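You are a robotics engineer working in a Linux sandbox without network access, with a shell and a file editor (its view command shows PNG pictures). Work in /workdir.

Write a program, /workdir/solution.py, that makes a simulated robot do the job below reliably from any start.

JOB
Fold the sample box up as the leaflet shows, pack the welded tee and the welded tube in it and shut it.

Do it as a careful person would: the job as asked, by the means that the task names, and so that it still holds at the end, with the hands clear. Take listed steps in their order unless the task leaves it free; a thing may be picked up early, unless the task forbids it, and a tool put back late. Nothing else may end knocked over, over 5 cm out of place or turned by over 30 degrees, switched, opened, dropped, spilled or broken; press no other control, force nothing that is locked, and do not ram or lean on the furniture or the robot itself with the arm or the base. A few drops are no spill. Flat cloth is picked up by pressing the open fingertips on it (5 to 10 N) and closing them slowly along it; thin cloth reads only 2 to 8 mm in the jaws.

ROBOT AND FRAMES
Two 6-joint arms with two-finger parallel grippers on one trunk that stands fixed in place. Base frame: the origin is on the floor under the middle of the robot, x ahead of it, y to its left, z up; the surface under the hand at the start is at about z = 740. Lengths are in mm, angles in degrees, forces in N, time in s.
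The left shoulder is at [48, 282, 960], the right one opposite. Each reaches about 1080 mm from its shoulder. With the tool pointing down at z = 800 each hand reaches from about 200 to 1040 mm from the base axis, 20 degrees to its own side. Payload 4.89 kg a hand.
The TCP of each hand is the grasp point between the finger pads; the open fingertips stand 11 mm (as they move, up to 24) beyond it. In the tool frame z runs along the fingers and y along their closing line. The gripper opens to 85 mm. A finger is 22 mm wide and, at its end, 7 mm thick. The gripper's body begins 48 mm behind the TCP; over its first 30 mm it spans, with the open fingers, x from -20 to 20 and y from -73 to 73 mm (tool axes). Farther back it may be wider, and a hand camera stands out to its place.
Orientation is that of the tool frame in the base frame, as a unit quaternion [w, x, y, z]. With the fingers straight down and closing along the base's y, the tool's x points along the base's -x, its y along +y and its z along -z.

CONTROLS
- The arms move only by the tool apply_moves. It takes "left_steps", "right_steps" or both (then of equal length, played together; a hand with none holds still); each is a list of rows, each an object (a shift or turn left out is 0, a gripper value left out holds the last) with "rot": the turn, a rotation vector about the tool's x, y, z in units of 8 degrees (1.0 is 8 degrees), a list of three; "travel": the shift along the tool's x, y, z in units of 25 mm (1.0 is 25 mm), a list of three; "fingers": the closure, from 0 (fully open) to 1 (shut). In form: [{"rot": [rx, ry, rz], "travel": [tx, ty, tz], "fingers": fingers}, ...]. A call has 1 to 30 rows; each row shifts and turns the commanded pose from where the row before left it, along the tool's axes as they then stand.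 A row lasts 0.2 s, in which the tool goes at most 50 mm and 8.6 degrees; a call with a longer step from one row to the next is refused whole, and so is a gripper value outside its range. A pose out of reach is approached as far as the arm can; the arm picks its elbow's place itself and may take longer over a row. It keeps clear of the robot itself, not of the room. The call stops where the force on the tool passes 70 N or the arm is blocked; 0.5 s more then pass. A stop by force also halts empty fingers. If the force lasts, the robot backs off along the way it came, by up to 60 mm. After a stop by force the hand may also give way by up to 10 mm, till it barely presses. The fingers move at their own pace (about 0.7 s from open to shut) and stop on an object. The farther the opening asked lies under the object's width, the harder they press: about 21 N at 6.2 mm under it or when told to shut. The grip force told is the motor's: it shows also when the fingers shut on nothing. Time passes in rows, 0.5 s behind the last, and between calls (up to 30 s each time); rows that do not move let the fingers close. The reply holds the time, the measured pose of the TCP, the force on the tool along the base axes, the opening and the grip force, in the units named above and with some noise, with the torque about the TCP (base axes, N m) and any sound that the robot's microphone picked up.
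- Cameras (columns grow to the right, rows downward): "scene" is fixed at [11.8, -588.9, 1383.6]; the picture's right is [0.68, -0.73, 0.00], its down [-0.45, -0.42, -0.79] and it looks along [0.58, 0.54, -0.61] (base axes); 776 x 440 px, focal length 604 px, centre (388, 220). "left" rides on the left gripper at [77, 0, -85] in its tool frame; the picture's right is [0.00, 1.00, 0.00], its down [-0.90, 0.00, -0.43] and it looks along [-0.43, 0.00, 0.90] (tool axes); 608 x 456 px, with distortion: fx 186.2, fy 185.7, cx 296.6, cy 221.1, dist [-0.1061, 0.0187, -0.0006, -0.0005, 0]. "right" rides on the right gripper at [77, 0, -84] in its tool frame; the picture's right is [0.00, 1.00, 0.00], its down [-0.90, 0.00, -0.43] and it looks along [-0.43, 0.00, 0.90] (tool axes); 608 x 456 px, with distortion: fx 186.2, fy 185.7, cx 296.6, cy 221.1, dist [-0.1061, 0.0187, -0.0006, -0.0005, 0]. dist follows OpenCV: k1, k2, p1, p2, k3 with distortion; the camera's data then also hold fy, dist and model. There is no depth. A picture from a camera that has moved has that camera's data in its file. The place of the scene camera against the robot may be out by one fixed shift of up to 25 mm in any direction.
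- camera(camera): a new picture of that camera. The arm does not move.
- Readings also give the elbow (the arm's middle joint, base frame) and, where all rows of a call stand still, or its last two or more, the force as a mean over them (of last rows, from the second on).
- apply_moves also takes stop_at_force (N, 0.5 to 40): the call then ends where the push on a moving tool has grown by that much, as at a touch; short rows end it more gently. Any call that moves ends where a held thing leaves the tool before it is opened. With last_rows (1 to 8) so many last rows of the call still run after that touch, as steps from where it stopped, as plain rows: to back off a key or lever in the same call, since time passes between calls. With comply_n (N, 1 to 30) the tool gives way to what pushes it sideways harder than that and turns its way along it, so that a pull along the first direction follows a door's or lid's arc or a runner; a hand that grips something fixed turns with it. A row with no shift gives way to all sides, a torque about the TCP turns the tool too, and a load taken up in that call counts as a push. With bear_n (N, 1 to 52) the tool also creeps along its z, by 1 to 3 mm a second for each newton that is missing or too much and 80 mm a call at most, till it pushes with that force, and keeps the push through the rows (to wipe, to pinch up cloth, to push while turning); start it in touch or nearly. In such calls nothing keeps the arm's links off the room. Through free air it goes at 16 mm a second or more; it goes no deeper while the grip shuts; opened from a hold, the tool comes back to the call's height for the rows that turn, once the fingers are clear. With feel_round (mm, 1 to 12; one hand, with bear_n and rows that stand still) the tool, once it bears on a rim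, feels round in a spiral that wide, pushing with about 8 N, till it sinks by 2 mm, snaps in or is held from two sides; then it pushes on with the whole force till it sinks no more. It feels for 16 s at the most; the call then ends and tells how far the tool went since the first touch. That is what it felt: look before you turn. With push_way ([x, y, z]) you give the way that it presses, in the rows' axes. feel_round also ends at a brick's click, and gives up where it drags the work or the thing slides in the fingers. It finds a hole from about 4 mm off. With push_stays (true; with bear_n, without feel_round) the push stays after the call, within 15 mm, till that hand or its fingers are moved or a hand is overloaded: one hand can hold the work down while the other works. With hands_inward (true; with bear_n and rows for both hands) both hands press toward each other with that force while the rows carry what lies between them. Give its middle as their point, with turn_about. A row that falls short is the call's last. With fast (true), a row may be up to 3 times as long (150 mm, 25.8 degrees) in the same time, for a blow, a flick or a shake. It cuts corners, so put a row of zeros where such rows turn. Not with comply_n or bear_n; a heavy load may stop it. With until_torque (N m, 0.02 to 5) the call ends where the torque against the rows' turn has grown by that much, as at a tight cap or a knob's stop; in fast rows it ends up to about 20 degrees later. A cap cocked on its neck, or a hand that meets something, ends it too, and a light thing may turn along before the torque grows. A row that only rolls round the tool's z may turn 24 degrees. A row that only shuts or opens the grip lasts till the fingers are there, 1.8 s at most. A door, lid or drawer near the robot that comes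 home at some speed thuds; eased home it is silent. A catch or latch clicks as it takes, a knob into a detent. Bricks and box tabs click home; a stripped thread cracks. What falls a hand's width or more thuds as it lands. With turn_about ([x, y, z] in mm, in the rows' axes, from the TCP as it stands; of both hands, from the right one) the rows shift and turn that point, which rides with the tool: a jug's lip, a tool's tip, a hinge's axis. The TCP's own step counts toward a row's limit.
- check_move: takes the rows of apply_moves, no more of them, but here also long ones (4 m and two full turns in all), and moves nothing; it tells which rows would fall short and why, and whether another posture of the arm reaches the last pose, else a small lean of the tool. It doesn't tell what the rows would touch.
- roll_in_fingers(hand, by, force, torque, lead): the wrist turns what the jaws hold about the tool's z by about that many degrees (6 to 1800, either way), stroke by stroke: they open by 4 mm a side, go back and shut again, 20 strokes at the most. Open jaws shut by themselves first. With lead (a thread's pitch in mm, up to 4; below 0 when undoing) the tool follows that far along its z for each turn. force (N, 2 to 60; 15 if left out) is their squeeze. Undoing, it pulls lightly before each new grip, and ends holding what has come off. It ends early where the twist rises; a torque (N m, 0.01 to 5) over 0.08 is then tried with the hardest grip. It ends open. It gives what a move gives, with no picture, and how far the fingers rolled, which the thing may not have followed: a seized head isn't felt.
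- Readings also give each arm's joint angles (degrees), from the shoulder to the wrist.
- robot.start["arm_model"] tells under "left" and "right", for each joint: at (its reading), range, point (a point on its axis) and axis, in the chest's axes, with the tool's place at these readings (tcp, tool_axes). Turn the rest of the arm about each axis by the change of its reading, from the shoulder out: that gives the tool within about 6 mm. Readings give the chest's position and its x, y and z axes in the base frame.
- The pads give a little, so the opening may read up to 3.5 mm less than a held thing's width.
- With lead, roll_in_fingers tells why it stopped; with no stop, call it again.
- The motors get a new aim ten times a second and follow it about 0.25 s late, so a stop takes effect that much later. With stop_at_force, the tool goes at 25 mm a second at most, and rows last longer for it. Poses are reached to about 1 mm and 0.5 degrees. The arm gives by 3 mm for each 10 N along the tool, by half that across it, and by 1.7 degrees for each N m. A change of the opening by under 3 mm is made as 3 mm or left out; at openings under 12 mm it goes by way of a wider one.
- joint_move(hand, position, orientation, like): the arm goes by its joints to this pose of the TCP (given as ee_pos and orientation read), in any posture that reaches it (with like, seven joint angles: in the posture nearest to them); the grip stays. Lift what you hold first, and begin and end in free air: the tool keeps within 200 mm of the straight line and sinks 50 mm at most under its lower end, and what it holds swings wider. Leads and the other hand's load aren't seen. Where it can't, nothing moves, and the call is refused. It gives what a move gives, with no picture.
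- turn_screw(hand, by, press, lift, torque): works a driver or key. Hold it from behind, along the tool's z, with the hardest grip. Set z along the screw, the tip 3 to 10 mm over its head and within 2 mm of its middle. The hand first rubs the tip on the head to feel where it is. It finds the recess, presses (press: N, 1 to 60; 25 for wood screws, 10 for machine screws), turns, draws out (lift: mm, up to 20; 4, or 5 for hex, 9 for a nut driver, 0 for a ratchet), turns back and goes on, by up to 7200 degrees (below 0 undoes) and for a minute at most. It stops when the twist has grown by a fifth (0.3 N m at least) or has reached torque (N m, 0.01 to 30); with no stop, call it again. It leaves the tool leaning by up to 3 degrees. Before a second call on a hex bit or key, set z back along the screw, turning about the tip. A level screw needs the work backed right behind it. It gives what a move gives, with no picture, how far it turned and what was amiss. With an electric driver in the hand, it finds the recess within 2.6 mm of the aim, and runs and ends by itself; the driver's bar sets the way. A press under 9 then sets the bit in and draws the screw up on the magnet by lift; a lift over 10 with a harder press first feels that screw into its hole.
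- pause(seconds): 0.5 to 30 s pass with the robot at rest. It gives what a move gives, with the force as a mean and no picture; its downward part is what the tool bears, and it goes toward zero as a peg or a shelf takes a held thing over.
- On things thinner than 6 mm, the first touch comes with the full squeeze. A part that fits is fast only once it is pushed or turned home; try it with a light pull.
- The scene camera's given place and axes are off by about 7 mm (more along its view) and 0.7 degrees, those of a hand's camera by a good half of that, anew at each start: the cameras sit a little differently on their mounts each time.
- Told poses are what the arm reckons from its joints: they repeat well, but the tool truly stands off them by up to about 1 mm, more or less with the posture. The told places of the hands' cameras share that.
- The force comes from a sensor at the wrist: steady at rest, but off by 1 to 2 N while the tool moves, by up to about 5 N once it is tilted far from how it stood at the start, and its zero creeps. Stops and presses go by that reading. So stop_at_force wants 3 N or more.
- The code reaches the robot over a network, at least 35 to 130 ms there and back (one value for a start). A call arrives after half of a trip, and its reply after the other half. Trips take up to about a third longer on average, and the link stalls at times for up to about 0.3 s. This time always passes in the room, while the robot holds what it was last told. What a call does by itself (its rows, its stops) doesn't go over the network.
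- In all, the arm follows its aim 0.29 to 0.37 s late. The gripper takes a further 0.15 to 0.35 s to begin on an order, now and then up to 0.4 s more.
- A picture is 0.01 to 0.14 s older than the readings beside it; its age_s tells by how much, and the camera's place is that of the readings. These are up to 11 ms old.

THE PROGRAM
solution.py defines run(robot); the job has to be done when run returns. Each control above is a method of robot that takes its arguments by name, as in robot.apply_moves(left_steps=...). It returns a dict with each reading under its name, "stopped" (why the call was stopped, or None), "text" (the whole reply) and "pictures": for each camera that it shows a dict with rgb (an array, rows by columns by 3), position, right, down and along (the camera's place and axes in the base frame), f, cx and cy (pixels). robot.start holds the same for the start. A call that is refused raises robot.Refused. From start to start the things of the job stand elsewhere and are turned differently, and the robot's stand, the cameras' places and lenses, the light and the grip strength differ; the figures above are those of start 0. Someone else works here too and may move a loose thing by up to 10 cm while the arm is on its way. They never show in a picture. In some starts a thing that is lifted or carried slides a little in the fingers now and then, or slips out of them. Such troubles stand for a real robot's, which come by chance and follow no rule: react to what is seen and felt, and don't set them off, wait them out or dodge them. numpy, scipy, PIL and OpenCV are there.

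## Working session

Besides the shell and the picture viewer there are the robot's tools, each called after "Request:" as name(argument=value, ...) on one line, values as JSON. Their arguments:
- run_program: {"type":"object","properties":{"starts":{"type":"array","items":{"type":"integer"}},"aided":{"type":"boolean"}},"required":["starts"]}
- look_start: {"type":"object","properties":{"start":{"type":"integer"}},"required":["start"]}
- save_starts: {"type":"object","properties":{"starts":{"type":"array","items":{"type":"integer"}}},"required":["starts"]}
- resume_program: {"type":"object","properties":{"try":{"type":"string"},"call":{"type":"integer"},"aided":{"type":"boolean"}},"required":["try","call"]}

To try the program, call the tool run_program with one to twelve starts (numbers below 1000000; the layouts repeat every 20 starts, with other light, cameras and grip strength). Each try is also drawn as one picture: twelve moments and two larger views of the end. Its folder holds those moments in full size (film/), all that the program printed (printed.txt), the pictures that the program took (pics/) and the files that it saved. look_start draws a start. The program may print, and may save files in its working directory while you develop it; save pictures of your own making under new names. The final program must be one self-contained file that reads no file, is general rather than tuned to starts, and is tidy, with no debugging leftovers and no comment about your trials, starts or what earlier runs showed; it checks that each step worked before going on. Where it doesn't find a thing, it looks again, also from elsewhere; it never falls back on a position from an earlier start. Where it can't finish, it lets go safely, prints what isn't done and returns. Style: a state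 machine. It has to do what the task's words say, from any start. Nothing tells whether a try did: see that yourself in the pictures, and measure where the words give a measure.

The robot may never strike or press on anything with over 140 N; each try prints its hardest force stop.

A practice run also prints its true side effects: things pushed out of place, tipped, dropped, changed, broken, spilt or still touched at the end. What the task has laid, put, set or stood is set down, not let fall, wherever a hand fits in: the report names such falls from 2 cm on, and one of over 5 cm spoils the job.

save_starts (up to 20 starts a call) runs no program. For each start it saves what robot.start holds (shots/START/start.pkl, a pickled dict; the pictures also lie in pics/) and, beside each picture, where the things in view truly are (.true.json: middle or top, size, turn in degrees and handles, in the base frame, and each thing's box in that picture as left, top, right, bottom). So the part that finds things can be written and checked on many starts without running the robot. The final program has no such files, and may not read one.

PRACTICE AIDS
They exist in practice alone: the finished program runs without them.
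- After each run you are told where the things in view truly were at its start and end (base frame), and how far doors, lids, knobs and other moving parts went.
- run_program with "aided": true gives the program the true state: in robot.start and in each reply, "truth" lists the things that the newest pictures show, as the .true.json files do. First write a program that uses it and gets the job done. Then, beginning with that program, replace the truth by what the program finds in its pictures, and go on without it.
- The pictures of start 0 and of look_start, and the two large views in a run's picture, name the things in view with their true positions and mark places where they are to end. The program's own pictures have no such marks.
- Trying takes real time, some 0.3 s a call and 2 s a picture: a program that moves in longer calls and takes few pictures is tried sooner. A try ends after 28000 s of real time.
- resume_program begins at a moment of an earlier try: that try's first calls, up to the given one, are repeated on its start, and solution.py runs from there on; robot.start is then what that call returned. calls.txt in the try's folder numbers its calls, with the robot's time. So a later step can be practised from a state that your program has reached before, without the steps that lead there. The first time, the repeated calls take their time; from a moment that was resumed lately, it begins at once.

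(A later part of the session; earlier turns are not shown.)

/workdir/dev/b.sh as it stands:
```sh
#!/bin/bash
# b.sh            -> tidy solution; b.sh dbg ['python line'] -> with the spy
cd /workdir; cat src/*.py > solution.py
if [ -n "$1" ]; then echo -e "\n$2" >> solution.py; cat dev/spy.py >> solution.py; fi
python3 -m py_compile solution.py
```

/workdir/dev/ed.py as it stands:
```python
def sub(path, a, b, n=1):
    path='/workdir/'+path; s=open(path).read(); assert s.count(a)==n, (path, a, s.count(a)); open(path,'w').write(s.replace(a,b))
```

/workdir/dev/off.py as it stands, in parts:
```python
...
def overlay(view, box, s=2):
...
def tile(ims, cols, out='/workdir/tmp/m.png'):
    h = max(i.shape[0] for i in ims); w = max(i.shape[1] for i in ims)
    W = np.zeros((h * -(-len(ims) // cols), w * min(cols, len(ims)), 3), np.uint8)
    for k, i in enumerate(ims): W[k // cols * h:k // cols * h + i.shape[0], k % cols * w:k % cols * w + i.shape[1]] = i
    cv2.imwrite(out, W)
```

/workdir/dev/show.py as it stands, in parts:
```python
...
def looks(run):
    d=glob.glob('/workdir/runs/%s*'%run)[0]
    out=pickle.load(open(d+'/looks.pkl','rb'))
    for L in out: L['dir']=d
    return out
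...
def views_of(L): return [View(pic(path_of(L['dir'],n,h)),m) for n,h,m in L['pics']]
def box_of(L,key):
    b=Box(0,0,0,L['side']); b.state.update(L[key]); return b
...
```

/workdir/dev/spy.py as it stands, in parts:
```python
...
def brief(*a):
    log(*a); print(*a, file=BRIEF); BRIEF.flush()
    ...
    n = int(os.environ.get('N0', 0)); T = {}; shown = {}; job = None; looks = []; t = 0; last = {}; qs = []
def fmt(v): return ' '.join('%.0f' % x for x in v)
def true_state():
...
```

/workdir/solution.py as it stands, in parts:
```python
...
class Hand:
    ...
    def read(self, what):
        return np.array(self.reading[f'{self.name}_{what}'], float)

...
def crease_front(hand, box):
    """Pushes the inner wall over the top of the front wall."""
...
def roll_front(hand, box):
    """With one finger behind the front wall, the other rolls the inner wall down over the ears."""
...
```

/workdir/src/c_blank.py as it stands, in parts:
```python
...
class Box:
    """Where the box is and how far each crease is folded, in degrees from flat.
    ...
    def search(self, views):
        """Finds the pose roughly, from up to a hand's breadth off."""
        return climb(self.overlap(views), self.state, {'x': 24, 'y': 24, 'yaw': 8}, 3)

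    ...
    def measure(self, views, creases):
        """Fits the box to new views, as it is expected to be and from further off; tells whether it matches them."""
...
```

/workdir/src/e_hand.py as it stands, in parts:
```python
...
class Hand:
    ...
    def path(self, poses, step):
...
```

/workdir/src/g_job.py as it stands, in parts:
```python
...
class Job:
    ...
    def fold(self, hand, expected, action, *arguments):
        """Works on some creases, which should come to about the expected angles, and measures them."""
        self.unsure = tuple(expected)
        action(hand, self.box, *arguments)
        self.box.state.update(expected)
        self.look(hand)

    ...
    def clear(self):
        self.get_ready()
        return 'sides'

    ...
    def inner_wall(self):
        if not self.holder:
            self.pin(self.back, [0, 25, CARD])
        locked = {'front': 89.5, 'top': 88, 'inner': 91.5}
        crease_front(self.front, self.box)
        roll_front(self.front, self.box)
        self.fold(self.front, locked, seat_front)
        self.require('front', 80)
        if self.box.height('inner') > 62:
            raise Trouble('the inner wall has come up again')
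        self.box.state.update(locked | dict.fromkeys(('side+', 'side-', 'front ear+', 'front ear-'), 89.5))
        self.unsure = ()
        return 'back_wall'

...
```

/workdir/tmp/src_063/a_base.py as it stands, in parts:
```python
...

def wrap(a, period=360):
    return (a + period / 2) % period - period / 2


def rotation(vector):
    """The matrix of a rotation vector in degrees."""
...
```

Request:
resume_program(try="064_start310", call=228, aided=true)

```text
start 310: the program ran to its end; ended at 610 s after 29 calls; force stops 0; side effects: lab box is still touched; picture: runs/065_start310/film.png
truly, at the start (base frame, mm): sample box middle [431.0, -48.0, 741.0], turned 10.0 degrees; welded tee middle [561.0, -343.0, 750.0], turned -175.0 degrees; sample box inside top [431.0, -46.0, 743.0], turned 10.0 degrees; welded tube middle [441.0, 414.0, 750.0], turned 70.0 degrees; sample box inner wall middle [460.0, -207.0, 741.0], turned to -0.0 degrees (shut 90.0, open 0.0); sample box right lid wing middle [497.0, 178.0, 741.0], turned to 0.0 degrees (shut 90.0, open 0.0); sample box wall top middle [455.0, -180.0, 741.0], turned to -0.0 degrees (shut 90.0, open 0.0); sample box front wall middle [450.0, -152.0, 741.0], turned to -0.0 degrees (shut 90.0, open 0.0); sample box right front ear middle [564.0, -133.0, 741.0], turned to -0.0 degrees (shut 90.0, open 0.0); sample box right back ear middle [526.0, 77.0, 741.0], turned to 0.0 degrees (shut 90.0, open 0.0); sample box lid middle [394.0, 156.0, 741.0], turned to -0.0 degrees (shut 90.0, open 0.0); sample box lid flap middle [376.0, 251.0, 741.0], turned to 0.0 degrees (shut 90.0, open 0.0); leaflet middle [753.0, 26.0, 873.0], turned -96.0 degrees; sample box left front ear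 middle [336.0, -174.0, 741.0], turned to -0.0 degrees (shut 90.0, open 0.0); sample box back wall middle [412.0, 57.0, 741.0], turned to -0.0 degrees (shut 90.0, open 0.0); sample box right side middle [545.0, -27.0, 741.0], turned to 0.0 degrees (shut 90.0, open 0.0)
truly, at the end (base frame, mm): sample box middle [469.0, -36.0, 741.0], turned 1.0 degrees; welded tee middle [561.0, -343.0, 750.0], turned -175.0 degrees; sample box inside top [469.0, -34.0, 743.0], turned 1.0 degrees; welded tube middle [376.0, -317.0, 750.0], turned 180.0 degrees; sample box back wall middle [468.0, 70.0, 742.0], turned to 0.3 degrees (shut 90.0, open 0.0); sample box left back ear middle [404.0, 45.0, 766.0], turned to 82.1 degrees (shut 90.0, open 0.0); sample box right back ear middle [533.0, 47.0, 766.0], turned to 81.9 degrees (shut 90.0, open 0.0); sample box left side middle [378.0, -37.0, 766.0], turned to 89.9 degrees (shut 90.0, open 0.0); sample box right side middle [561.0, -34.0, 766.0], turned to 89.9 degrees (shut 90.0, open 0.0); sample box inner wall middle [470.0, -111.0, 767.0], turned to 93.6 degrees (shut 90.0, open 0.0); sample box front wall middle [471.0, -118.0, 766.0], turned to 89.4 degrees (shut 90.0, open 0.0); sample box wall top middle [471.0, -114.0, 791.0], turned to 85.6 degrees (shut 90.0, open 0.0); sample box left front ear middle [408.0, -115.0, 766.0], turned to 89.6 degrees (shut 90.0, open 0.0); sample box right front ear middle [533.0, -113.0, 766.0], turned to 89.6 degrees (shut 90.0, open 0.0); sample box lid middle [466.0, 171.0, 742.0], turned to -0.3 degrees (shut 90.0, open 0.0); sample box left lid wing middle [361.0, 173.0, 742.0], turned to 0.1 degrees (shut 90.0, open 0.0)
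truly, parts that move: sample box inner wall turns from 90 (shut) to 0 (open) degrees: -0 at the start, -1.6 to 109.9 on the way, 93.6 at the end; sample box right lid wing turns from 90 (shut) to 0 (open) degrees: 0 at the start, 0 to 0.2 on the way, 0.1 at the end; sample box wall top turns from 90 (shut) to 0 (open) degrees: -0 at the start, -0 to 96.8 on the way, 85.6 at the end; sample box front wall turns from 90 (shut) to 0 (open) degrees: -0 at the start, -0.3 to 90.7 on the way, 89.4 at the end; sample box right front ear turns from 90 (shut) to 0 (open) degrees: -0 at the start, -65.3 to 155.1 on the way, 89.6 at the end; sample box right back ear turns from 90 (shut) to 0 (open) degrees: 0 at the start, -65.2 to 156.5 on the way, 81.9 at the end; sample box lid turns from 90 (shut) to 0 (open) degrees: -0 at the start, -0.3 to -0 on the way, -0.3 at the end; sample box lid flap turns from 90 (shut) to 0 (open) degrees: 0 at the start, 0 to 0.2 on the way, 0.2 at the end
```

```bash
cd /workdir && grep -E 'seat_front|look|==|TROUBLE' runs/065_start310/log.txt | cut -c1-200; dev/b.sh dbg "LIMIT=3; STOP=('back_wall',); NOSEAT=1; RESUME='/workdir/runs/064_start310/at_228.pkl'"
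```

```text
== inner_wall #228 0s
#246 578s seat_front.fly r tip -0 -76 57 F -0 1 0 w0 oF -3 0 41 |  
#248 590s fold.seat_front r tip -0 -76 70 F -0 1 0 w0 oF -2 1 40 |  
#249 591s seat_front.fly r tip 0 -76 110 F -1 1 -0 w0 oF -2 0 40 |  
#250 592s seat_front.fly r tip 50 -77 57 F -1 1 1 w0 oF -3 -0 40 | top=75 
#253 606s fold.seat_front r tip 50 -77 61 F -0 1 0 w0 oF -2 0 40 |  
#254 607s seat_front.fly r tip 50 -76 102 F -1 1 -0 w0 oF -2 -0 40 |  
#255 608s seat_front.fly r tip 50 -76 109 F -1 1 -0 w0 oF -2 -1 40 |  
#257 610s look F q0.71 466,-36/-0.1 x-3.4 y-0.3 yaw-1.1 front=90(89) top=88(86) inner=92(94)
== back_wall #257 610s
```

Request:
resume_program(try="064_start310", call=228, aided=true)

```text
start 310: the program ran to its end; ended at 685 s after 59 calls; force stops 0; side effects: lab box is still touched; picture: runs/066_start310/film.png
truly, at the start (base frame, mm): sample box middle [431.0, -48.0, 741.0], turned 10.0 degrees; welded tee middle [561.0, -343.0, 750.0], turned -175.0 degrees; sample box inside top [431.0, -46.0, 743.0], turned 10.0 degrees; welded tube middle [441.0, 414.0, 750.0], turned 70.0 degrees; sample box inner wall middle [460.0, -207.0, 741.0], turned to -0.0 degrees (shut 90.0, open 0.0); sample box right lid wing middle [497.0, 178.0, 741.0], turned to 0.0 degrees (shut 90.0, open 0.0); sample box wall top middle [455.0, -180.0, 741.0], turned to -0.0 degrees (shut 90.0, open 0.0); sample box front wall middle [450.0, -152.0, 741.0], turned to -0.0 degrees (shut 90.0, open 0.0); sample box right front ear middle [564.0, -133.0, 741.0], turned to -0.0 degrees (shut 90.0, open 0.0); sample box right back ear middle [526.0, 77.0, 741.0], turned to 0.0 degrees (shut 90.0, open 0.0); sample box lid middle [394.0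, 156.0, 741.0], turned to -0.0 degrees (shut 90.0, open 0.0); sample box lid flap middle [376.0, 251.0, 741.0], turned to 0.0 degrees (shut 90.0, open 0.0); leaflet middle [753.0, 26.0, 873.0], turned -96.0 degrees; sample box left front ear middle [336.0, -174.0, 741.0], turned to -0.0 degrees (shut 90.0, open 0.0); sample box back wall middle [412.0, 57.0, 741.0], turned to -0.0 degrees (shut 90.0, open 0.0); sample box right side middle [545.0, -27.0, 741.0], turned to 0.0 degrees (shut 90.0, open 0.0)
truly, at the end (base frame, mm): sample box middle [470.0, -32.0, 741.0], turned 1.0 degrees; welded tee middle [561.0, -343.0, 750.0], turned -175.0 degrees; sample box inside top [470.0, -31.0, 743.0], turned 1.0 degrees; welded tube middle [376.0, -317.0, 750.0], turned 180.0 degrees; sample box back wall middle [468.0, 74.0, 741.0], turned to 0.3 degrees (shut 90.0, open 0.0); sample box right back ear middle [533.0, 51.0, 766.0], turned to 81.8 degrees (shut 90.0, open 0.0); sample box left back ear middle [404.0, 49.0, 766.0], turned to 82.0 degrees (shut 90.0, open 0.0); sample box right side middle [561.0, -31.0, 766.0], turned to 89.9 degrees (shut 90.0, open 0.0); sample box left side middle [378.0, -33.0, 766.0], turned to 89.9 degrees (shut 90.0, open 0.0); sample box inner wall middle [470.0, -107.0, 767.0], turned to 93.2 degrees (shut 90.0, open 0.0); sample box front wall middle [470.0, -114.0, 766.0], turned to 89.4 degrees (shut 90.0, open 0.0); sample box wall top middle [470.0, -111.0, 791.0], turned to 85.9 degrees (shut 90.0, open 0.0); sample box left front ear middle [408.0, -111.0, 766.0], turned to 89.6 degrees (shut 90.0, open 0.0); sample box lid middle [467.0, 175.0, 742.0], turned to -0.3 degrees (shut 90.0, open 0.0); sample box right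 lid wing middle [573.0, 179.0, 742.0], turned to 0.1 degrees (shut 90.0, open 0.0); sample box left lid wing middle [361.0, 177.0, 742.0], turned to 0.1 degrees (shut 90.0, open 0.0)
truly, parts that move: sample box inner wall turns from 90 (shut) to 0 (open) degrees: -0 at the start, -0 to 110.4 on the way, 93.2 at the end; sample box right lid wing turns from 90 (shut) to 0 (open) degrees: 0 at the start, 0 to 0.1 on the way, 0.1 at the end; sample box wall top turns from 90 (shut) to 0 (open) degrees: -0 at the start, -0 to 96.9 on the way, 85.9 at the end; sample box front wall turns from 90 (shut) to 0 (open) degrees: -0 at the start, -0 to 90.7 on the way, 89.4 at the end; sample box right front ear turns from 90 (shut) to 0 (open) degrees: -0 at the start, -0 to 93.7 on the way, 89.6 at the end; sample box right back ear turns from 90 (shut) to 0 (open) degrees: 0 at the start, 0 to 81.9 on the way, 81.8 at the end; sample box lid turns from 90 (shut) to 0 (open) degrees: -0 at the start, -0.3 to -0 on the way, -0.3 at the end; sample box lid flap turns from 90 (shut) to 0 (open) degrees: 0 at the start, 0 to 0.1 on the way, 0.1 at the end
Could not roll the inner wall over and lock it: NOSEAT clicks 0.
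```

```bash
cd /workdir && grep -E '^#25[0-3]' runs/065_start310/log.txt | cut -c1-200; echo; sed -n '/NOSEAT/,$p' runs/066_start310/log.txt | cut -c1-170
```

```text
#250 592s seat_front.fly r tip 50 -77 57 F -1 1 1 w0 oF -3 -0 40 | top=75 
#251 594s bear.bear r tip 50 -75 51 F -5 1 18 w0 oF -2 -0 40 | top=85 inner=94 ['heard: click, click']
#252 pause | 
#253 606s fold.seat_front r tip 50 -77 61 F -0 1 0 w0 oF -2 0 40 |  

#245 TROUBLE NOSEAT clicks 0
#246 pause | 
#247 580s retreat.grip r tip 0 -79 105 F -0 1 -0 w44 oF -3 1 40 |  
#248 582s back_off.retreat r tip 0 -79 154 F -0 1 0 w44 oF -3 1 40 |  
#249 582s retreat.fly r tip 0 -79 170 F -1 1 -0 w44 oF -3 0 40 |  
#250 pause | 
#251 585s back_off.retreat l tip -0 21 10 F 0 -1 -1 w68 oF -1 1 0 | @468,-33,741/1/0 ['stopped in row 3 (left hand): the held thing left the tool; the comman']
#252 588s back_off.retreat l tip -0 40 51 F 0 -1 -1 w68 oF -1 1 0 |  
#253 589s retreat.fly l tip -0 41 169 F 1 -1 -1 w68 oF -1 1 0 |  
#254 594s hop.fly l tip 39 305 260 F 0 -1 -0 w85 oF 0 1 1 |  
#255 597s hop.fly r tip 28 -300 261 F -1 1 0 w85 oF 0 -1 -0 |  
== inner_wall #255 597s
#256 600s hop.fly r tip 31 -150 170 F -0 1 1 w85 oF 0 -1 -0 |  
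#257 600s look F q0.77 465,-33/-0.0 x-3.1 y-0.3 yaw-1.0 front=107(90) top=42(75) inner=13(104)
#258 604s hop.fly l tip 37 154 170 F 0 -1 -0 w85 oF -0 1 0 |  
#259 604s look B q0.93 469,-33/0.8 x+0.8 y-0.1 yaw-0.2 front=92(90) top=46(75) inner=34(104)
#260 608s hold.fly l tip -0 16 70 F 0 -2 -0 w68 oF -0 0 0 |  
#261 612s hold.touch l tip 0 16 9 F 0 -2 1 w68 oF -0 1 0 |  ['stopped in row 14 (left hand): the force on the tool changed by as muc']
#262 614s hold.bear l tip 1 16 8 F -4 -3 40 w70 oF -1 1 0 | @469,-33,741/1/0 
#263 614s look F q0.73 465,-33/-0.0 x-3.9 y-0.2 yaw-1.0 front=92(90) top=41(75) inner=33(104)
#264 617s crease_front.fly r tip -1 -164 84 F -1 2 -0 w0 oF -3 -4 39 |  
#265 619s inner_wall.crease_front r tip -1 -90 83 F -1 2 -1 w0 oF -3 -4 39 | top=75 
#266 625s inner_wall.crease_front r tip -1 -50 51 F -1 2 -1 w0 oF -3 -3 39 | inner=103 
#267 pause | 
#268 639s inner_wall.crease_front r tip -1 -62 76 F -1 2 -1 w0 oF -3 -3 39 |  
#269 642s inner_wall.crease_front r tip -1 -137 77 F -1 3 -1 w0 oF -3 -3 39 | @469,-32,741/1/0 
#270 643s roll_front.fly r tip -1 -153 54 F -2 4 -1 w34 oF -4 -2 40 |  
#271 647s inner_wall.roll_front r tip -1 -71 54 F -2 3 -2 w34 oF -3 -4 40 |  
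#272 651s inner_wall.roll_front r tip -1 -71 25 F -0 1 0 w34 oF -3 -3 40 |  
#273 653s roll_front.grip r tip -1 -70 25 F -0 1 1 w26 oF -3 -3 40 |  
#274 655s inner_wall.roll_front r tip -1 -73 10 F -0 0 1 w26 oF -3 -3 40 |  
#275 657s roll_front.grip r tip -1 -77 9 F 1 -9 0 w10 oF -3 -2 40 | top=77 
#276 660s inner_wall.roll_front r tip -1 -77 9 F 2 3 0 w9 oF -3 -2 40 |  
#277 662s inner_wall.roll_front r tip -1 -77 9 F 3 7 -3 w9 oF -3 -3 40 |  
#278 665s roll_front.grip r tip -2 -77 10 F -0 1 0 w30 oF -3 -3 40 |  
#279 666s roll_front.fly r tip -0 -79 103 F -1 0 0 w30 oF -3 -3 39 |  
#280 667s seat_front.fly r tip -1 -76 58 F -0 0 1 w0 oF -4 -4 40 |  
#281 669s seat_front.bear r tip -1 -76 51 F -3 1 18 w0 oF -3 -3 39 | top=85 inner=95 ['heard: click, click']
#282 pause | 
#283 681s fold.seat_front r tip 0 -77 62 F -1 1 0 w0 oF -3 -2 40 |  
#284 682s seat_front.fly r tip -0 -77 103 F -0 1 0 w0 oF -3 -2 39 |  
#285 683s seat_front.fly r tip 0 -76 109 F -0 1 0 w0 oF -3 -3 39 |  
#286 685s hop.fly r tip 37 -150 169 F -0 1 1 w85 oF -3 -3 39 | @470,-32,741/1/0 
#287 685s look F q0.74 466,-33/-0.2 x-3.9 y-0.9 yaw-1.2 front=91(89) top=88(86) inner=92(93)
== back_wall #287 685s
end #287 685s x=470 y=-32 yaw=1 side-=90 side+=90 front=89 back=0 top=86 inner=93 lid=-0 flap=0 wing-=0 wing+=0 fe-=90 fe+=90 be-=82 be+=82
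```

```bash
cd /workdir && python3 - <<'E'
import glob,re,collections
q=collections.defaultdict(list)
for d in sorted(glob.glob('runs/064_*')+glob.glob('runs/054_*')+glob.glob('runs/051_*')):
    st=None
    for l in open(d+'/brief.txt'):
        m=re.match(r'== (\w+)',l)
        if m: st=m.group(1)
        m=re.search(r'look (\w+) q([\d.]+)',l)
        if m: q[st,m.group(1)].append(float(m.group(2)))
for k,v in q.items(): print(k,len(v),sorted(v)[:5])
E
grep -h -E 'look F q0\.[5-7]' runs/064_*/brief.txt | cut -c1-150
```

```text
('clear', 'F') 120 [0.95, 0.95, 0.96, 0.96, 0.96]
('sides', 'F') 55 [0.85, 0.86, 0.87, 0.89, 0.89]
('sides', 'B') 121 [0.88, 0.92, 0.93, 0.93, 0.93]
('back_ears', 'F') 20 [0.89, 0.9, 0.9, 0.9, 0.91]
('back_ears', 'B') 60 [0.92, 0.94, 0.94, 0.95, 0.95]
('front_ears', 'F') 80 [0.82, 0.82, 0.83, 0.83, 0.83]
('front_ears', 'B') 20 [0.91, 0.95, 0.96, 0.96, 0.97]
('front_wall', 'F') 43 [0.7, 0.74, 0.74, 0.75, 0.77]
('inner_wall', 'F') 20 [0.66, 0.69, 0.73, 0.74, 0.75]
('back_wall', 'F') 20 [0.78, 0.79, 0.79, 0.81, 0.81]
('back_wall', 'B') 40 [0.82, 0.82, 0.82, 0.82, 0.83]
('back_wall', 'FB') 5 [0.82, 0.82, 0.82, 0.84, 0.85]
('wings', 'FB') 20 [0.75, 0.79, 0.79, 0.8, 0.82]
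('flap', 'FB') 10 [0.8, 0.81, 0.82, 0.83, 0.83]
('pack', 'FB') 16 [0.79, 0.8, 0.8, 0.83, 0.83]
('shut', 'FB') 10 [0.76, 0.79, 0.8, 0.83, 0.84]
('front_wall', 'B') 1 [0.96]
('back_wall', 'BF') 15 [0.77, 0.79, 0.8, 0.82, 0.82]
('wings', 'BF') 60 [0.73, 0.75, 0.76, 0.76, 0.77]
('flap', 'BF') 30 [0.78, 0.79, 0.8, 0.8, 0.82]
('pack', 'BF') 51 [0.76, 0.76, 0.76, 0.77, 0.77]
('shut', 'BF') 30 [0.78, 0.82, 0.82, 0.82, 0.83]
#254 620s look F q0.78 468,-30/-0.7  front=91 top=88 inner=92
#254 621s look F q0.75 569,-7/1.3  front=91 top=88 inner=92
#211 535s look F q0.77 469,-32/1.5  front=49 top=17 inner=4
#242 620s look F q0.79 469,-32/1.3  
#289 688s look F q0.66 519,-34/-3.1  front=88 top=88 inner=92
#253 595s look F q0.79 466,-36/0.2  front=92 top=88 inner=92
#246 612s look F q0.76 470,-36/-1.6  front=92 top=88 inner=92
#230 551s look F q0.70 420,4/0.7  front=49 top=18 inner=3
#256 626s look F q0.76 421,3/0.7  front=92 top=89 inner=92
#294 706s look F q0.69 423,3/0.9  front=93 top=88 inner=92
```

```bash
cd /workdir && ls dev; cat dev/off.py; cat $(ls v4.py dev/v4.py 2>/dev/null | head -1)
```

```text
arm.py
b.sh
base.py
core.py
dbg.py
dry.py
e1.py
e10.py
e11.py
e12.py
e13.py
e14.py
e15.py
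e16.py
e17.py
e18.py
e19.py
e2.py
e20.py
e21.py
e22.py
e23.py
e24.py
e3.py
e4.py
e5.py
e6.py
e7.py
e8.py
e9.py
ed.py
l.sh
mk.sh
mont.py
off.py
parts_test.py
r.sh
show.py
spy.py
v1.py
v2.py
v3.py
v4.py
vis.py
x.py
"""Offline access to the source parts."""
import sys, json, glob, pickle, time
G = {}
for f in sorted(glob.glob('/workdir/src/*.py')):
    exec(compile(open(f).read(), f, 'exec'), globals())
def pic(path):
    c = json.load(open(path.replace('.png', '.json')))
    c['rgb'] = cv2.imread(path)[:, :, ::-1].copy()
    return c
def overlay(view, box, s=2):
    im = cv2.resize(view.picture['rgb'][:, :, ::-1], None, fx=s, fy=s, interpolation=cv2.INTER_CUBIC)
    pt = lambda p: tuple(np.round(((p + 0.5) * s - 0.5) * 16).astype(int))
    for o in box.outlines():
        cv2.polylines(im, [np.round(((view.project(o) + 0.5) * s - 0.5) * 16).astype(np.int32)], True, (255, 0, 0), 1, cv2.LINE_AA, 4)
    kept, face, px, out = box.silhouette(view)
    if len(kept):
        sh = view.rim(px, out, 2)
        for p, o, d in zip(px, out, sh):
            cv2.circle(im, pt(p + (0 if np.isnan(d) else d) * o), 24, (0, 0, 255) if np.isnan(d) else (0, 255, 255), -1, cv2.LINE_AA, 4)
    return im
def tile(ims, cols, out='/workdir/tmp/m.png'):
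    h = max(i.shape[0] for i in ims); w = max(i.shape[1] for i in ims)
    W = np.zeros((h * -(-len(ims) // cols), w * min(cols, len(ims)), 3), np.uint8)
    for k, i in enumerate(ims): W[k // cols * h:k // cols * h + i.shape[0], k % cols * w:k % cols * w + i.shape[1]] = i
    cv2.imwrite(out, W)
"""replay recorded looks with the present measure(); print the ones that are off"""
import sys; sys.path.insert(0,'/workdir/dev')
from show import *
def lid_err(b,T):
    t=Box(0,0,0,b.lid_side); t.state.update(T); s=b.state
    e=t.local(b.at(along_lid(s['back'],s['lid'],108)))-along_lid(T['back'],T['lid'],108)
    return e@ray(T['back']+T['lid']+90)
for run in sys.argv[1:]:
    n=0
    for L in looks(run):
        T=L['truth']; b=box_of(L,'before'); cr=L['creases']; up=T['back']>20
        if up and L['held']:
            cr=sorted(cr,key=lambda k:'wing' not in k)
            for k in ('back','lid','flap'):
                if any('wing' in c for c in cr): b.state[k]=T[k]+2
        ok=b.measure(views_of(L),cr,not(up and L['held'])); s=b.state; n+=1
        bad=[k for k in cr if abs(s[k]-T[k])>(15 if 'ear' in k or 'wing' in k else 8)]+[k for k in 'xy' if abs(s[k]-T[k])>3]+['yaw']*bool(abs(s['yaw']-T['yaw'])>1.2)
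        e=lid_err(b,T)
        if bad or not ok or abs(e)>4 or T['lid']>80: print(run[-2:],L['pics'][0][0],len(L['pics']),'held'*L['held'],'' if ok else 'FAIL',' '.join('%s=%.0f(%.0f)'%(k,s[k],T[k]) for k in bad),'n%.1f'%e,'h%.0f'%b.height('lid'))
    print(run,n,'looks')
```

```bash
cd /workdir && cat dev/show.py; cat > dev/v5.py <<'E'
import sys; sys.path.insert(0,'/workdir/dev')
from show import *
qs=[]
_r=Box.refine
def refine(self,*a):
    q=_r(self,*a); qs.append(q); return q
Box.refine=refine
ims=[]
for run in sys.argv[1:]:
    Ls=looks(run)
    i=next(i for i,L in enumerate(Ls) if L['before']['inner']>91)
    L=Ls[i]; ref=Ls[i+2]['after']; out=[]
    for variant in range(3):
        b=box_of(L,'before'); cr=L['creases']
        if variant>=1: b.state.update(dict.fromkeys(('side+','side-','front ear+','front ear-'),89.5))
        if variant==2: cr=('front',)
        qs.clear(); ok=b.measure(views_of(L),cr); s=b.state
        out.append('q%.2f %+.1f %+.1f %+.1f'%(max(qs),s['x']-ref['x'],s['y']-ref['y'],s['yaw']-ref['yaw']))
    print(run,' | '.join(out))
    ims.append(overlay(views_of(L)[0],b)[100:600,300:1216])
tile(ims[:4],2)
E
python3 dev/v5.py $(ls runs | grep -E '^064' | sed 's#^#runs/#')
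```

```text
"""show.py run n1 n2 ... [t]: overlays of looks (estimate, or truth with t)."""
import sys; sys.path.insert(0,'/workdir/dev')
from off import *
def looks(run):
    d=glob.glob('/workdir/runs/%s*'%run)[0]
    out=pickle.load(open(d+'/looks.pkl','rb'))
    for L in out: L['dir']=d
    return out
_idx={}
def path_of(d,n,h):
    if isinstance(h,str): return '%s/pics/%03d_%s.png'%(d,{122:152,131:163}[n],h)
    if d not in _idx: _idx[d]=[(f,json.load(open(f))) for f in sorted(glob.glob(d+'/pics/*.json')) if 'true' not in f]
    return min(_idx[d],key=lambda t:np.linalg.norm(np.array(t[1]['position'])-h[1])+100*abs(t[1].get('age_s',0)-h[2])+0.001*abs(int(t[0].split('/')[-1].split('_')[0])-n*1.15))[0].replace('.json','.png')
def views_of(L): return [View(pic(path_of(L['dir'],n,h)),m) for n,h,m in L['pics']]
def box_of(L,key):
    b=Box(0,0,0,L['side']); b.state.update(L[key]); return b
if __name__=='__main__':
    key='truth' if 't' in sys.argv else 'after'; ns=[int(a) for a in sys.argv[2:] if a.isdigit()]
    ims=[]
    for L in looks(sys.argv[1]):
        for v,p in zip(views_of(L),L['pics']) if any(p[0] in ns for p in L['pics']) else ():
            im=overlay(v,box_of(L,key),2 if len(ns)<3 else 1.5); ims.append(im[:int(im.shape[0]*0.75)])
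    tile(ims,2 if len(ims)>2 else 1)Traceback (most recent call last):
  File "/workdir/dev/v5.py", line 10, in <module>
    Ls=looks(run)
  File "/workdir/dev/show.py", line 5, in looks
    d=glob.glob('/workdir/runs/%s*'%run)[0]
      ~~~~~~~~~~~~~~~~~~~~~~~~~~~~~~~~~~^^^
IndexError: list index out of range
```

```bash
cd /workdir && python3 dev/v5.py $(ls runs | grep -E '^064')
```

```text
064_start300 q0.78 -4.1 +0.5 -0.7 | q0.77 -1.8 +0.6 -0.1 | q0.77 -1.9 +0.5 -0.1
064_start302 q0.86 +0.8 -0.2 -0.3 | q0.77 +0.7 -0.4 -0.3 | q0.78 +0.8 -0.5 -0.3
064_start303 q0.82 +1.3 +1.1 -0.0 | q0.88 +0.9 +1.0 -0.1 | q0.88 +0.9 +1.0 -0.1
064_start304 q0.75 -2.1 -1.0 -0.7 | q0.77 -0.5 -1.2 -0.3 | q0.77 -0.4 -1.2 -0.3
064_start306 q0.81 -0.9 -0.1 -0.4 | q0.76 -0.9 -0.3 -0.4 | q0.77 -1.0 -0.3 -0.4
064_start309 q0.66 -5.0 +0.6 -1.1 | q0.84 -1.3 -0.2 -0.2 | q0.85 -1.2 -0.2 -0.2
064_start310 q0.79 -3.3 -0.6 -0.7 | q0.78 -0.8 -0.5 -0.1 | q0.78 -0.8 -0.5 -0.1
064_start317 q0.76 -2.7 -0.4 -0.5 | q0.81 -2.0 -0.4 -0.3 | q0.83 -2.0 -0.4 -0.3
064_start318 q0.76 +0.2 -1.8 -0.1 | q0.78 -0.6 -1.9 -0.3 | q0.78 -0.6 -1.9 -0.3
064_start319 q0.69 +2.6 -0.7 +0.4 | q0.72 +0.5 -0.9 +0.0 | q0.71 +0.5 -0.9 +0.0
```

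View /workdir/tmp/m.png

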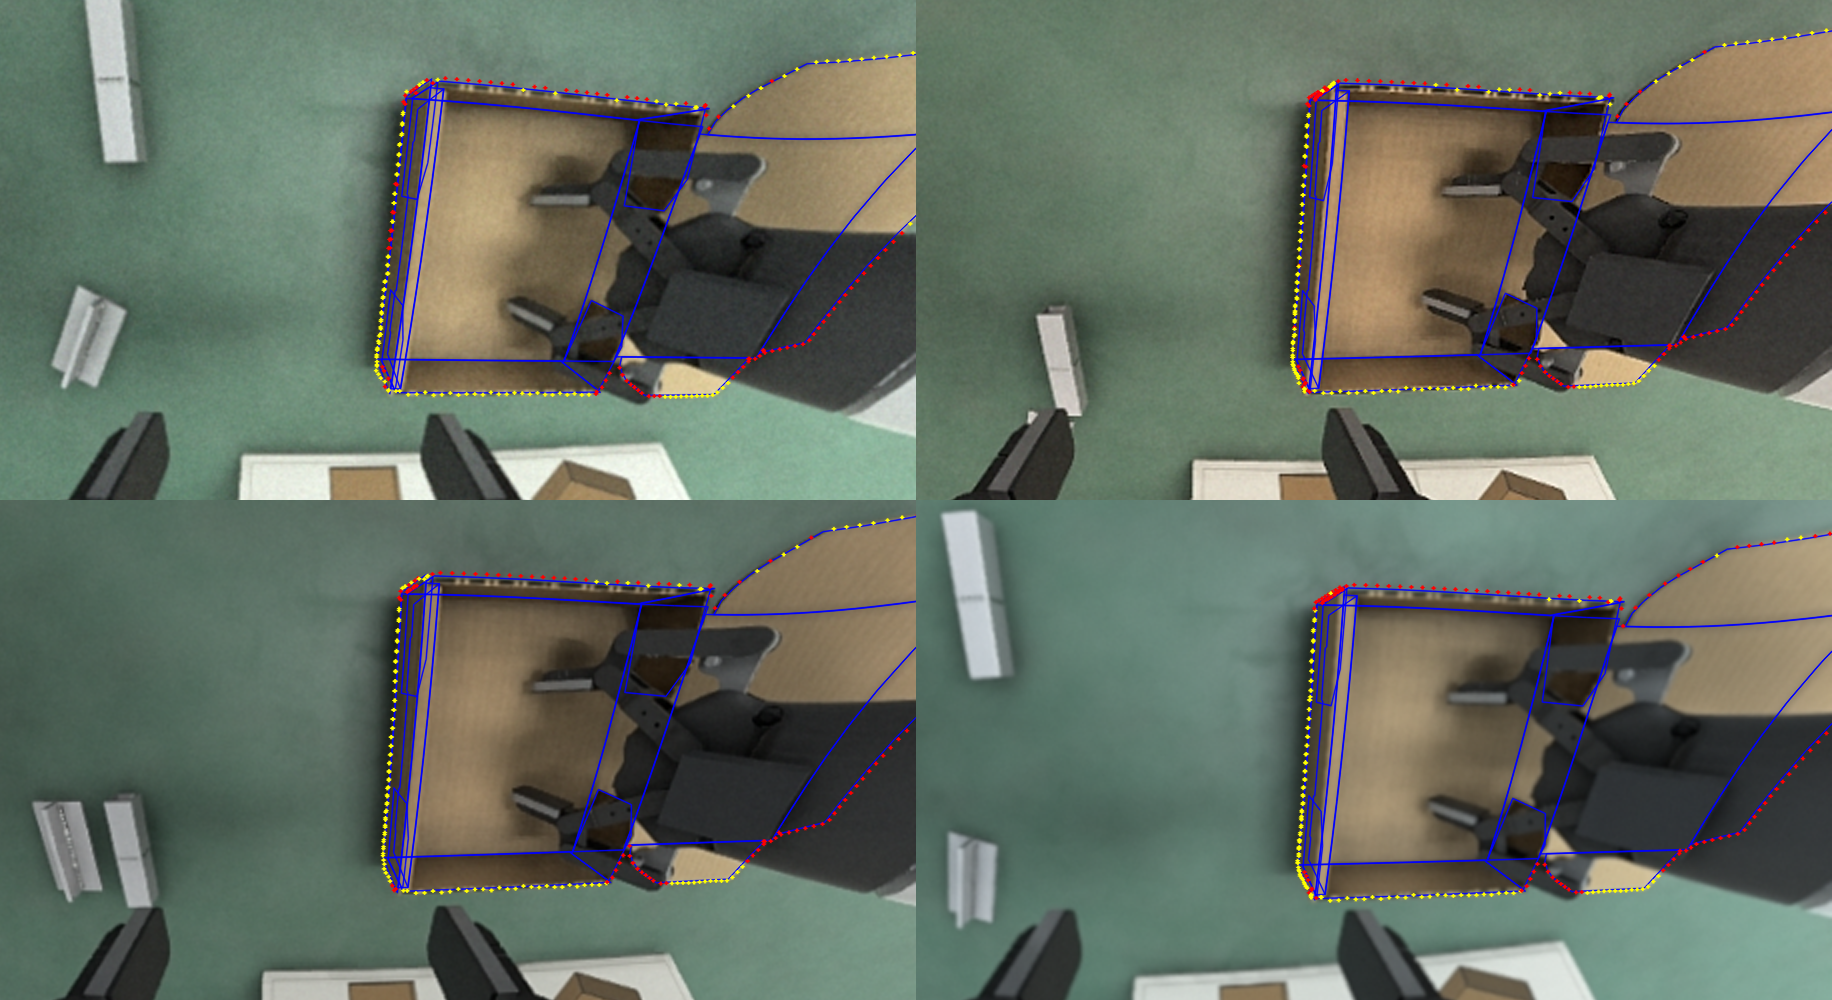

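```bash
cd /workdir && PYTHONPATH=dev python3 - <<'E'
from ed import sub
sub('src/g_job.py', """        locked = {'front': 89.5, 'top': 88, 'inner': 91.5}
        crease_front(self.front, self.box)
        roll_front(self.front, self.box)
        self.fold(self.front, locked, seat_front)
""", """        locked = {'front': 89.5, 'top': 88, 'inner': 91.5}
        crease_front(self.front, self.box)
        roll_front(self.front, self.box)
        self.box.state.update(locked | dict.fromkeys(('side+', 'side-', 'front ear+', 'front ear-'), 89.5))
        self.fold(self.front, locked, seat_front)
""")
sub('src/g_job.py', """        self.box.state.update(locked | dict.fromkeys(('side+', 'side-', 'front ear+', 'front ear-'), 89.5))
        self.unsure = ()
""", """        self.box.state.update(locked)
        self.unsure = ()
""")
E
sed -n '/def inner_wall/,/return/p' src/g_job.py
dev/b.sh && awk 'length > 130' solution.py; wc solution.py
python3 - <<'E'
import ast,re,collections
s=open('/workdir/solution.py').read(); t=ast.parse(s)
words=collections.Counter(re.findall(r'\w+',s))
for n in ast.walk(t):
    if isinstance(n,(ast.FunctionDef,ast.ClassDef)) and words[n.name]<2: print('unused',n.name)
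    if isinstance(n,ast.FunctionDef):
        names=collections.Counter(x.id for x in ast.walk(n) if isinstance(x,ast.Name) and isinstance(x.ctx,ast.Load))
        for a in n.args.args:
            if not names[a.arg] and a.arg!='self': print('unused arg',n.name,a.arg)
        for x in ast.walk(n):
            if isinstance(x,ast.Name) and isinstance(x.ctx,ast.Store) and not names[x.id] and x.id!='_': print('unused local',n.name,x.id)
for n in t.body:
    if isinstance(n,ast.Assign):
        for x in ast.walk(n.targets[0]):
            if isinstance(x,ast.Name) and words[x.id]<2: print('unused const',x.id)
    if isinstance(n,(ast.Import,ast.ImportFrom)):
        for a in n.names:
            if words[a.asname or a.name]<2: print('unused import',a.name)
print(re.findall(r'open\(|truth|pickle|debug',s))
E
rm -rf tmp/src_067; cp -r src tmp/src_067
```

```text
    def inner_wall(self):
        if not self.holder:
            self.pin(self.back, [0, 25, CARD])
        locked = {'front': 89.5, 'top': 88, 'inner': 91.5}
        crease_front(self.front, self.box)
        roll_front(self.front, self.box)
        self.box.state.update(locked | dict.fromkeys(('side+', 'side-', 'front ear+', 'front ear-'), 89.5))
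        self.fold(self.front, locked, seat_front)
        self.require('front', 80)
        if self.box.height('inner') > 62:
            raise Trouble('the inner wall has come up again')
        self.box.state.update(locked)
        self.unsure = ()
        return 'back_wall'
 1436  7950 64484 solution.py
unused wrap
[]
```

```bash
cd /workdir && PYTHONPATH=dev python3 - <<'E'
from ed import sub
sub('src/a_base.py', """def wrap(a, period=360):
    return (a + period / 2) % period - period / 2


""", "")
sub('dev/spy.py', "def fmt(v):", "def wrap(a, period=360): return (a + period / 2) % period - period / 2\ndef fmt(v):")
E
dev/b.sh && grep -c 'wrap' solution.py; grep -n 'development aids' solution.py; tail -5 solution.py; rm -rf tmp/src_067; cp -r src tmp/src_067; md5sum solution.py
```

```text
0
    if state == 'done':
        print('The box is folded, packed and shut.')
    else:
        job.back_off()
        print('Not done: ' + '; '.join(list(STATES.values())[list(STATES).index(state):]) + '.')
e4f1e0d6c5ef540aedaac751138616bd  solution.py
```

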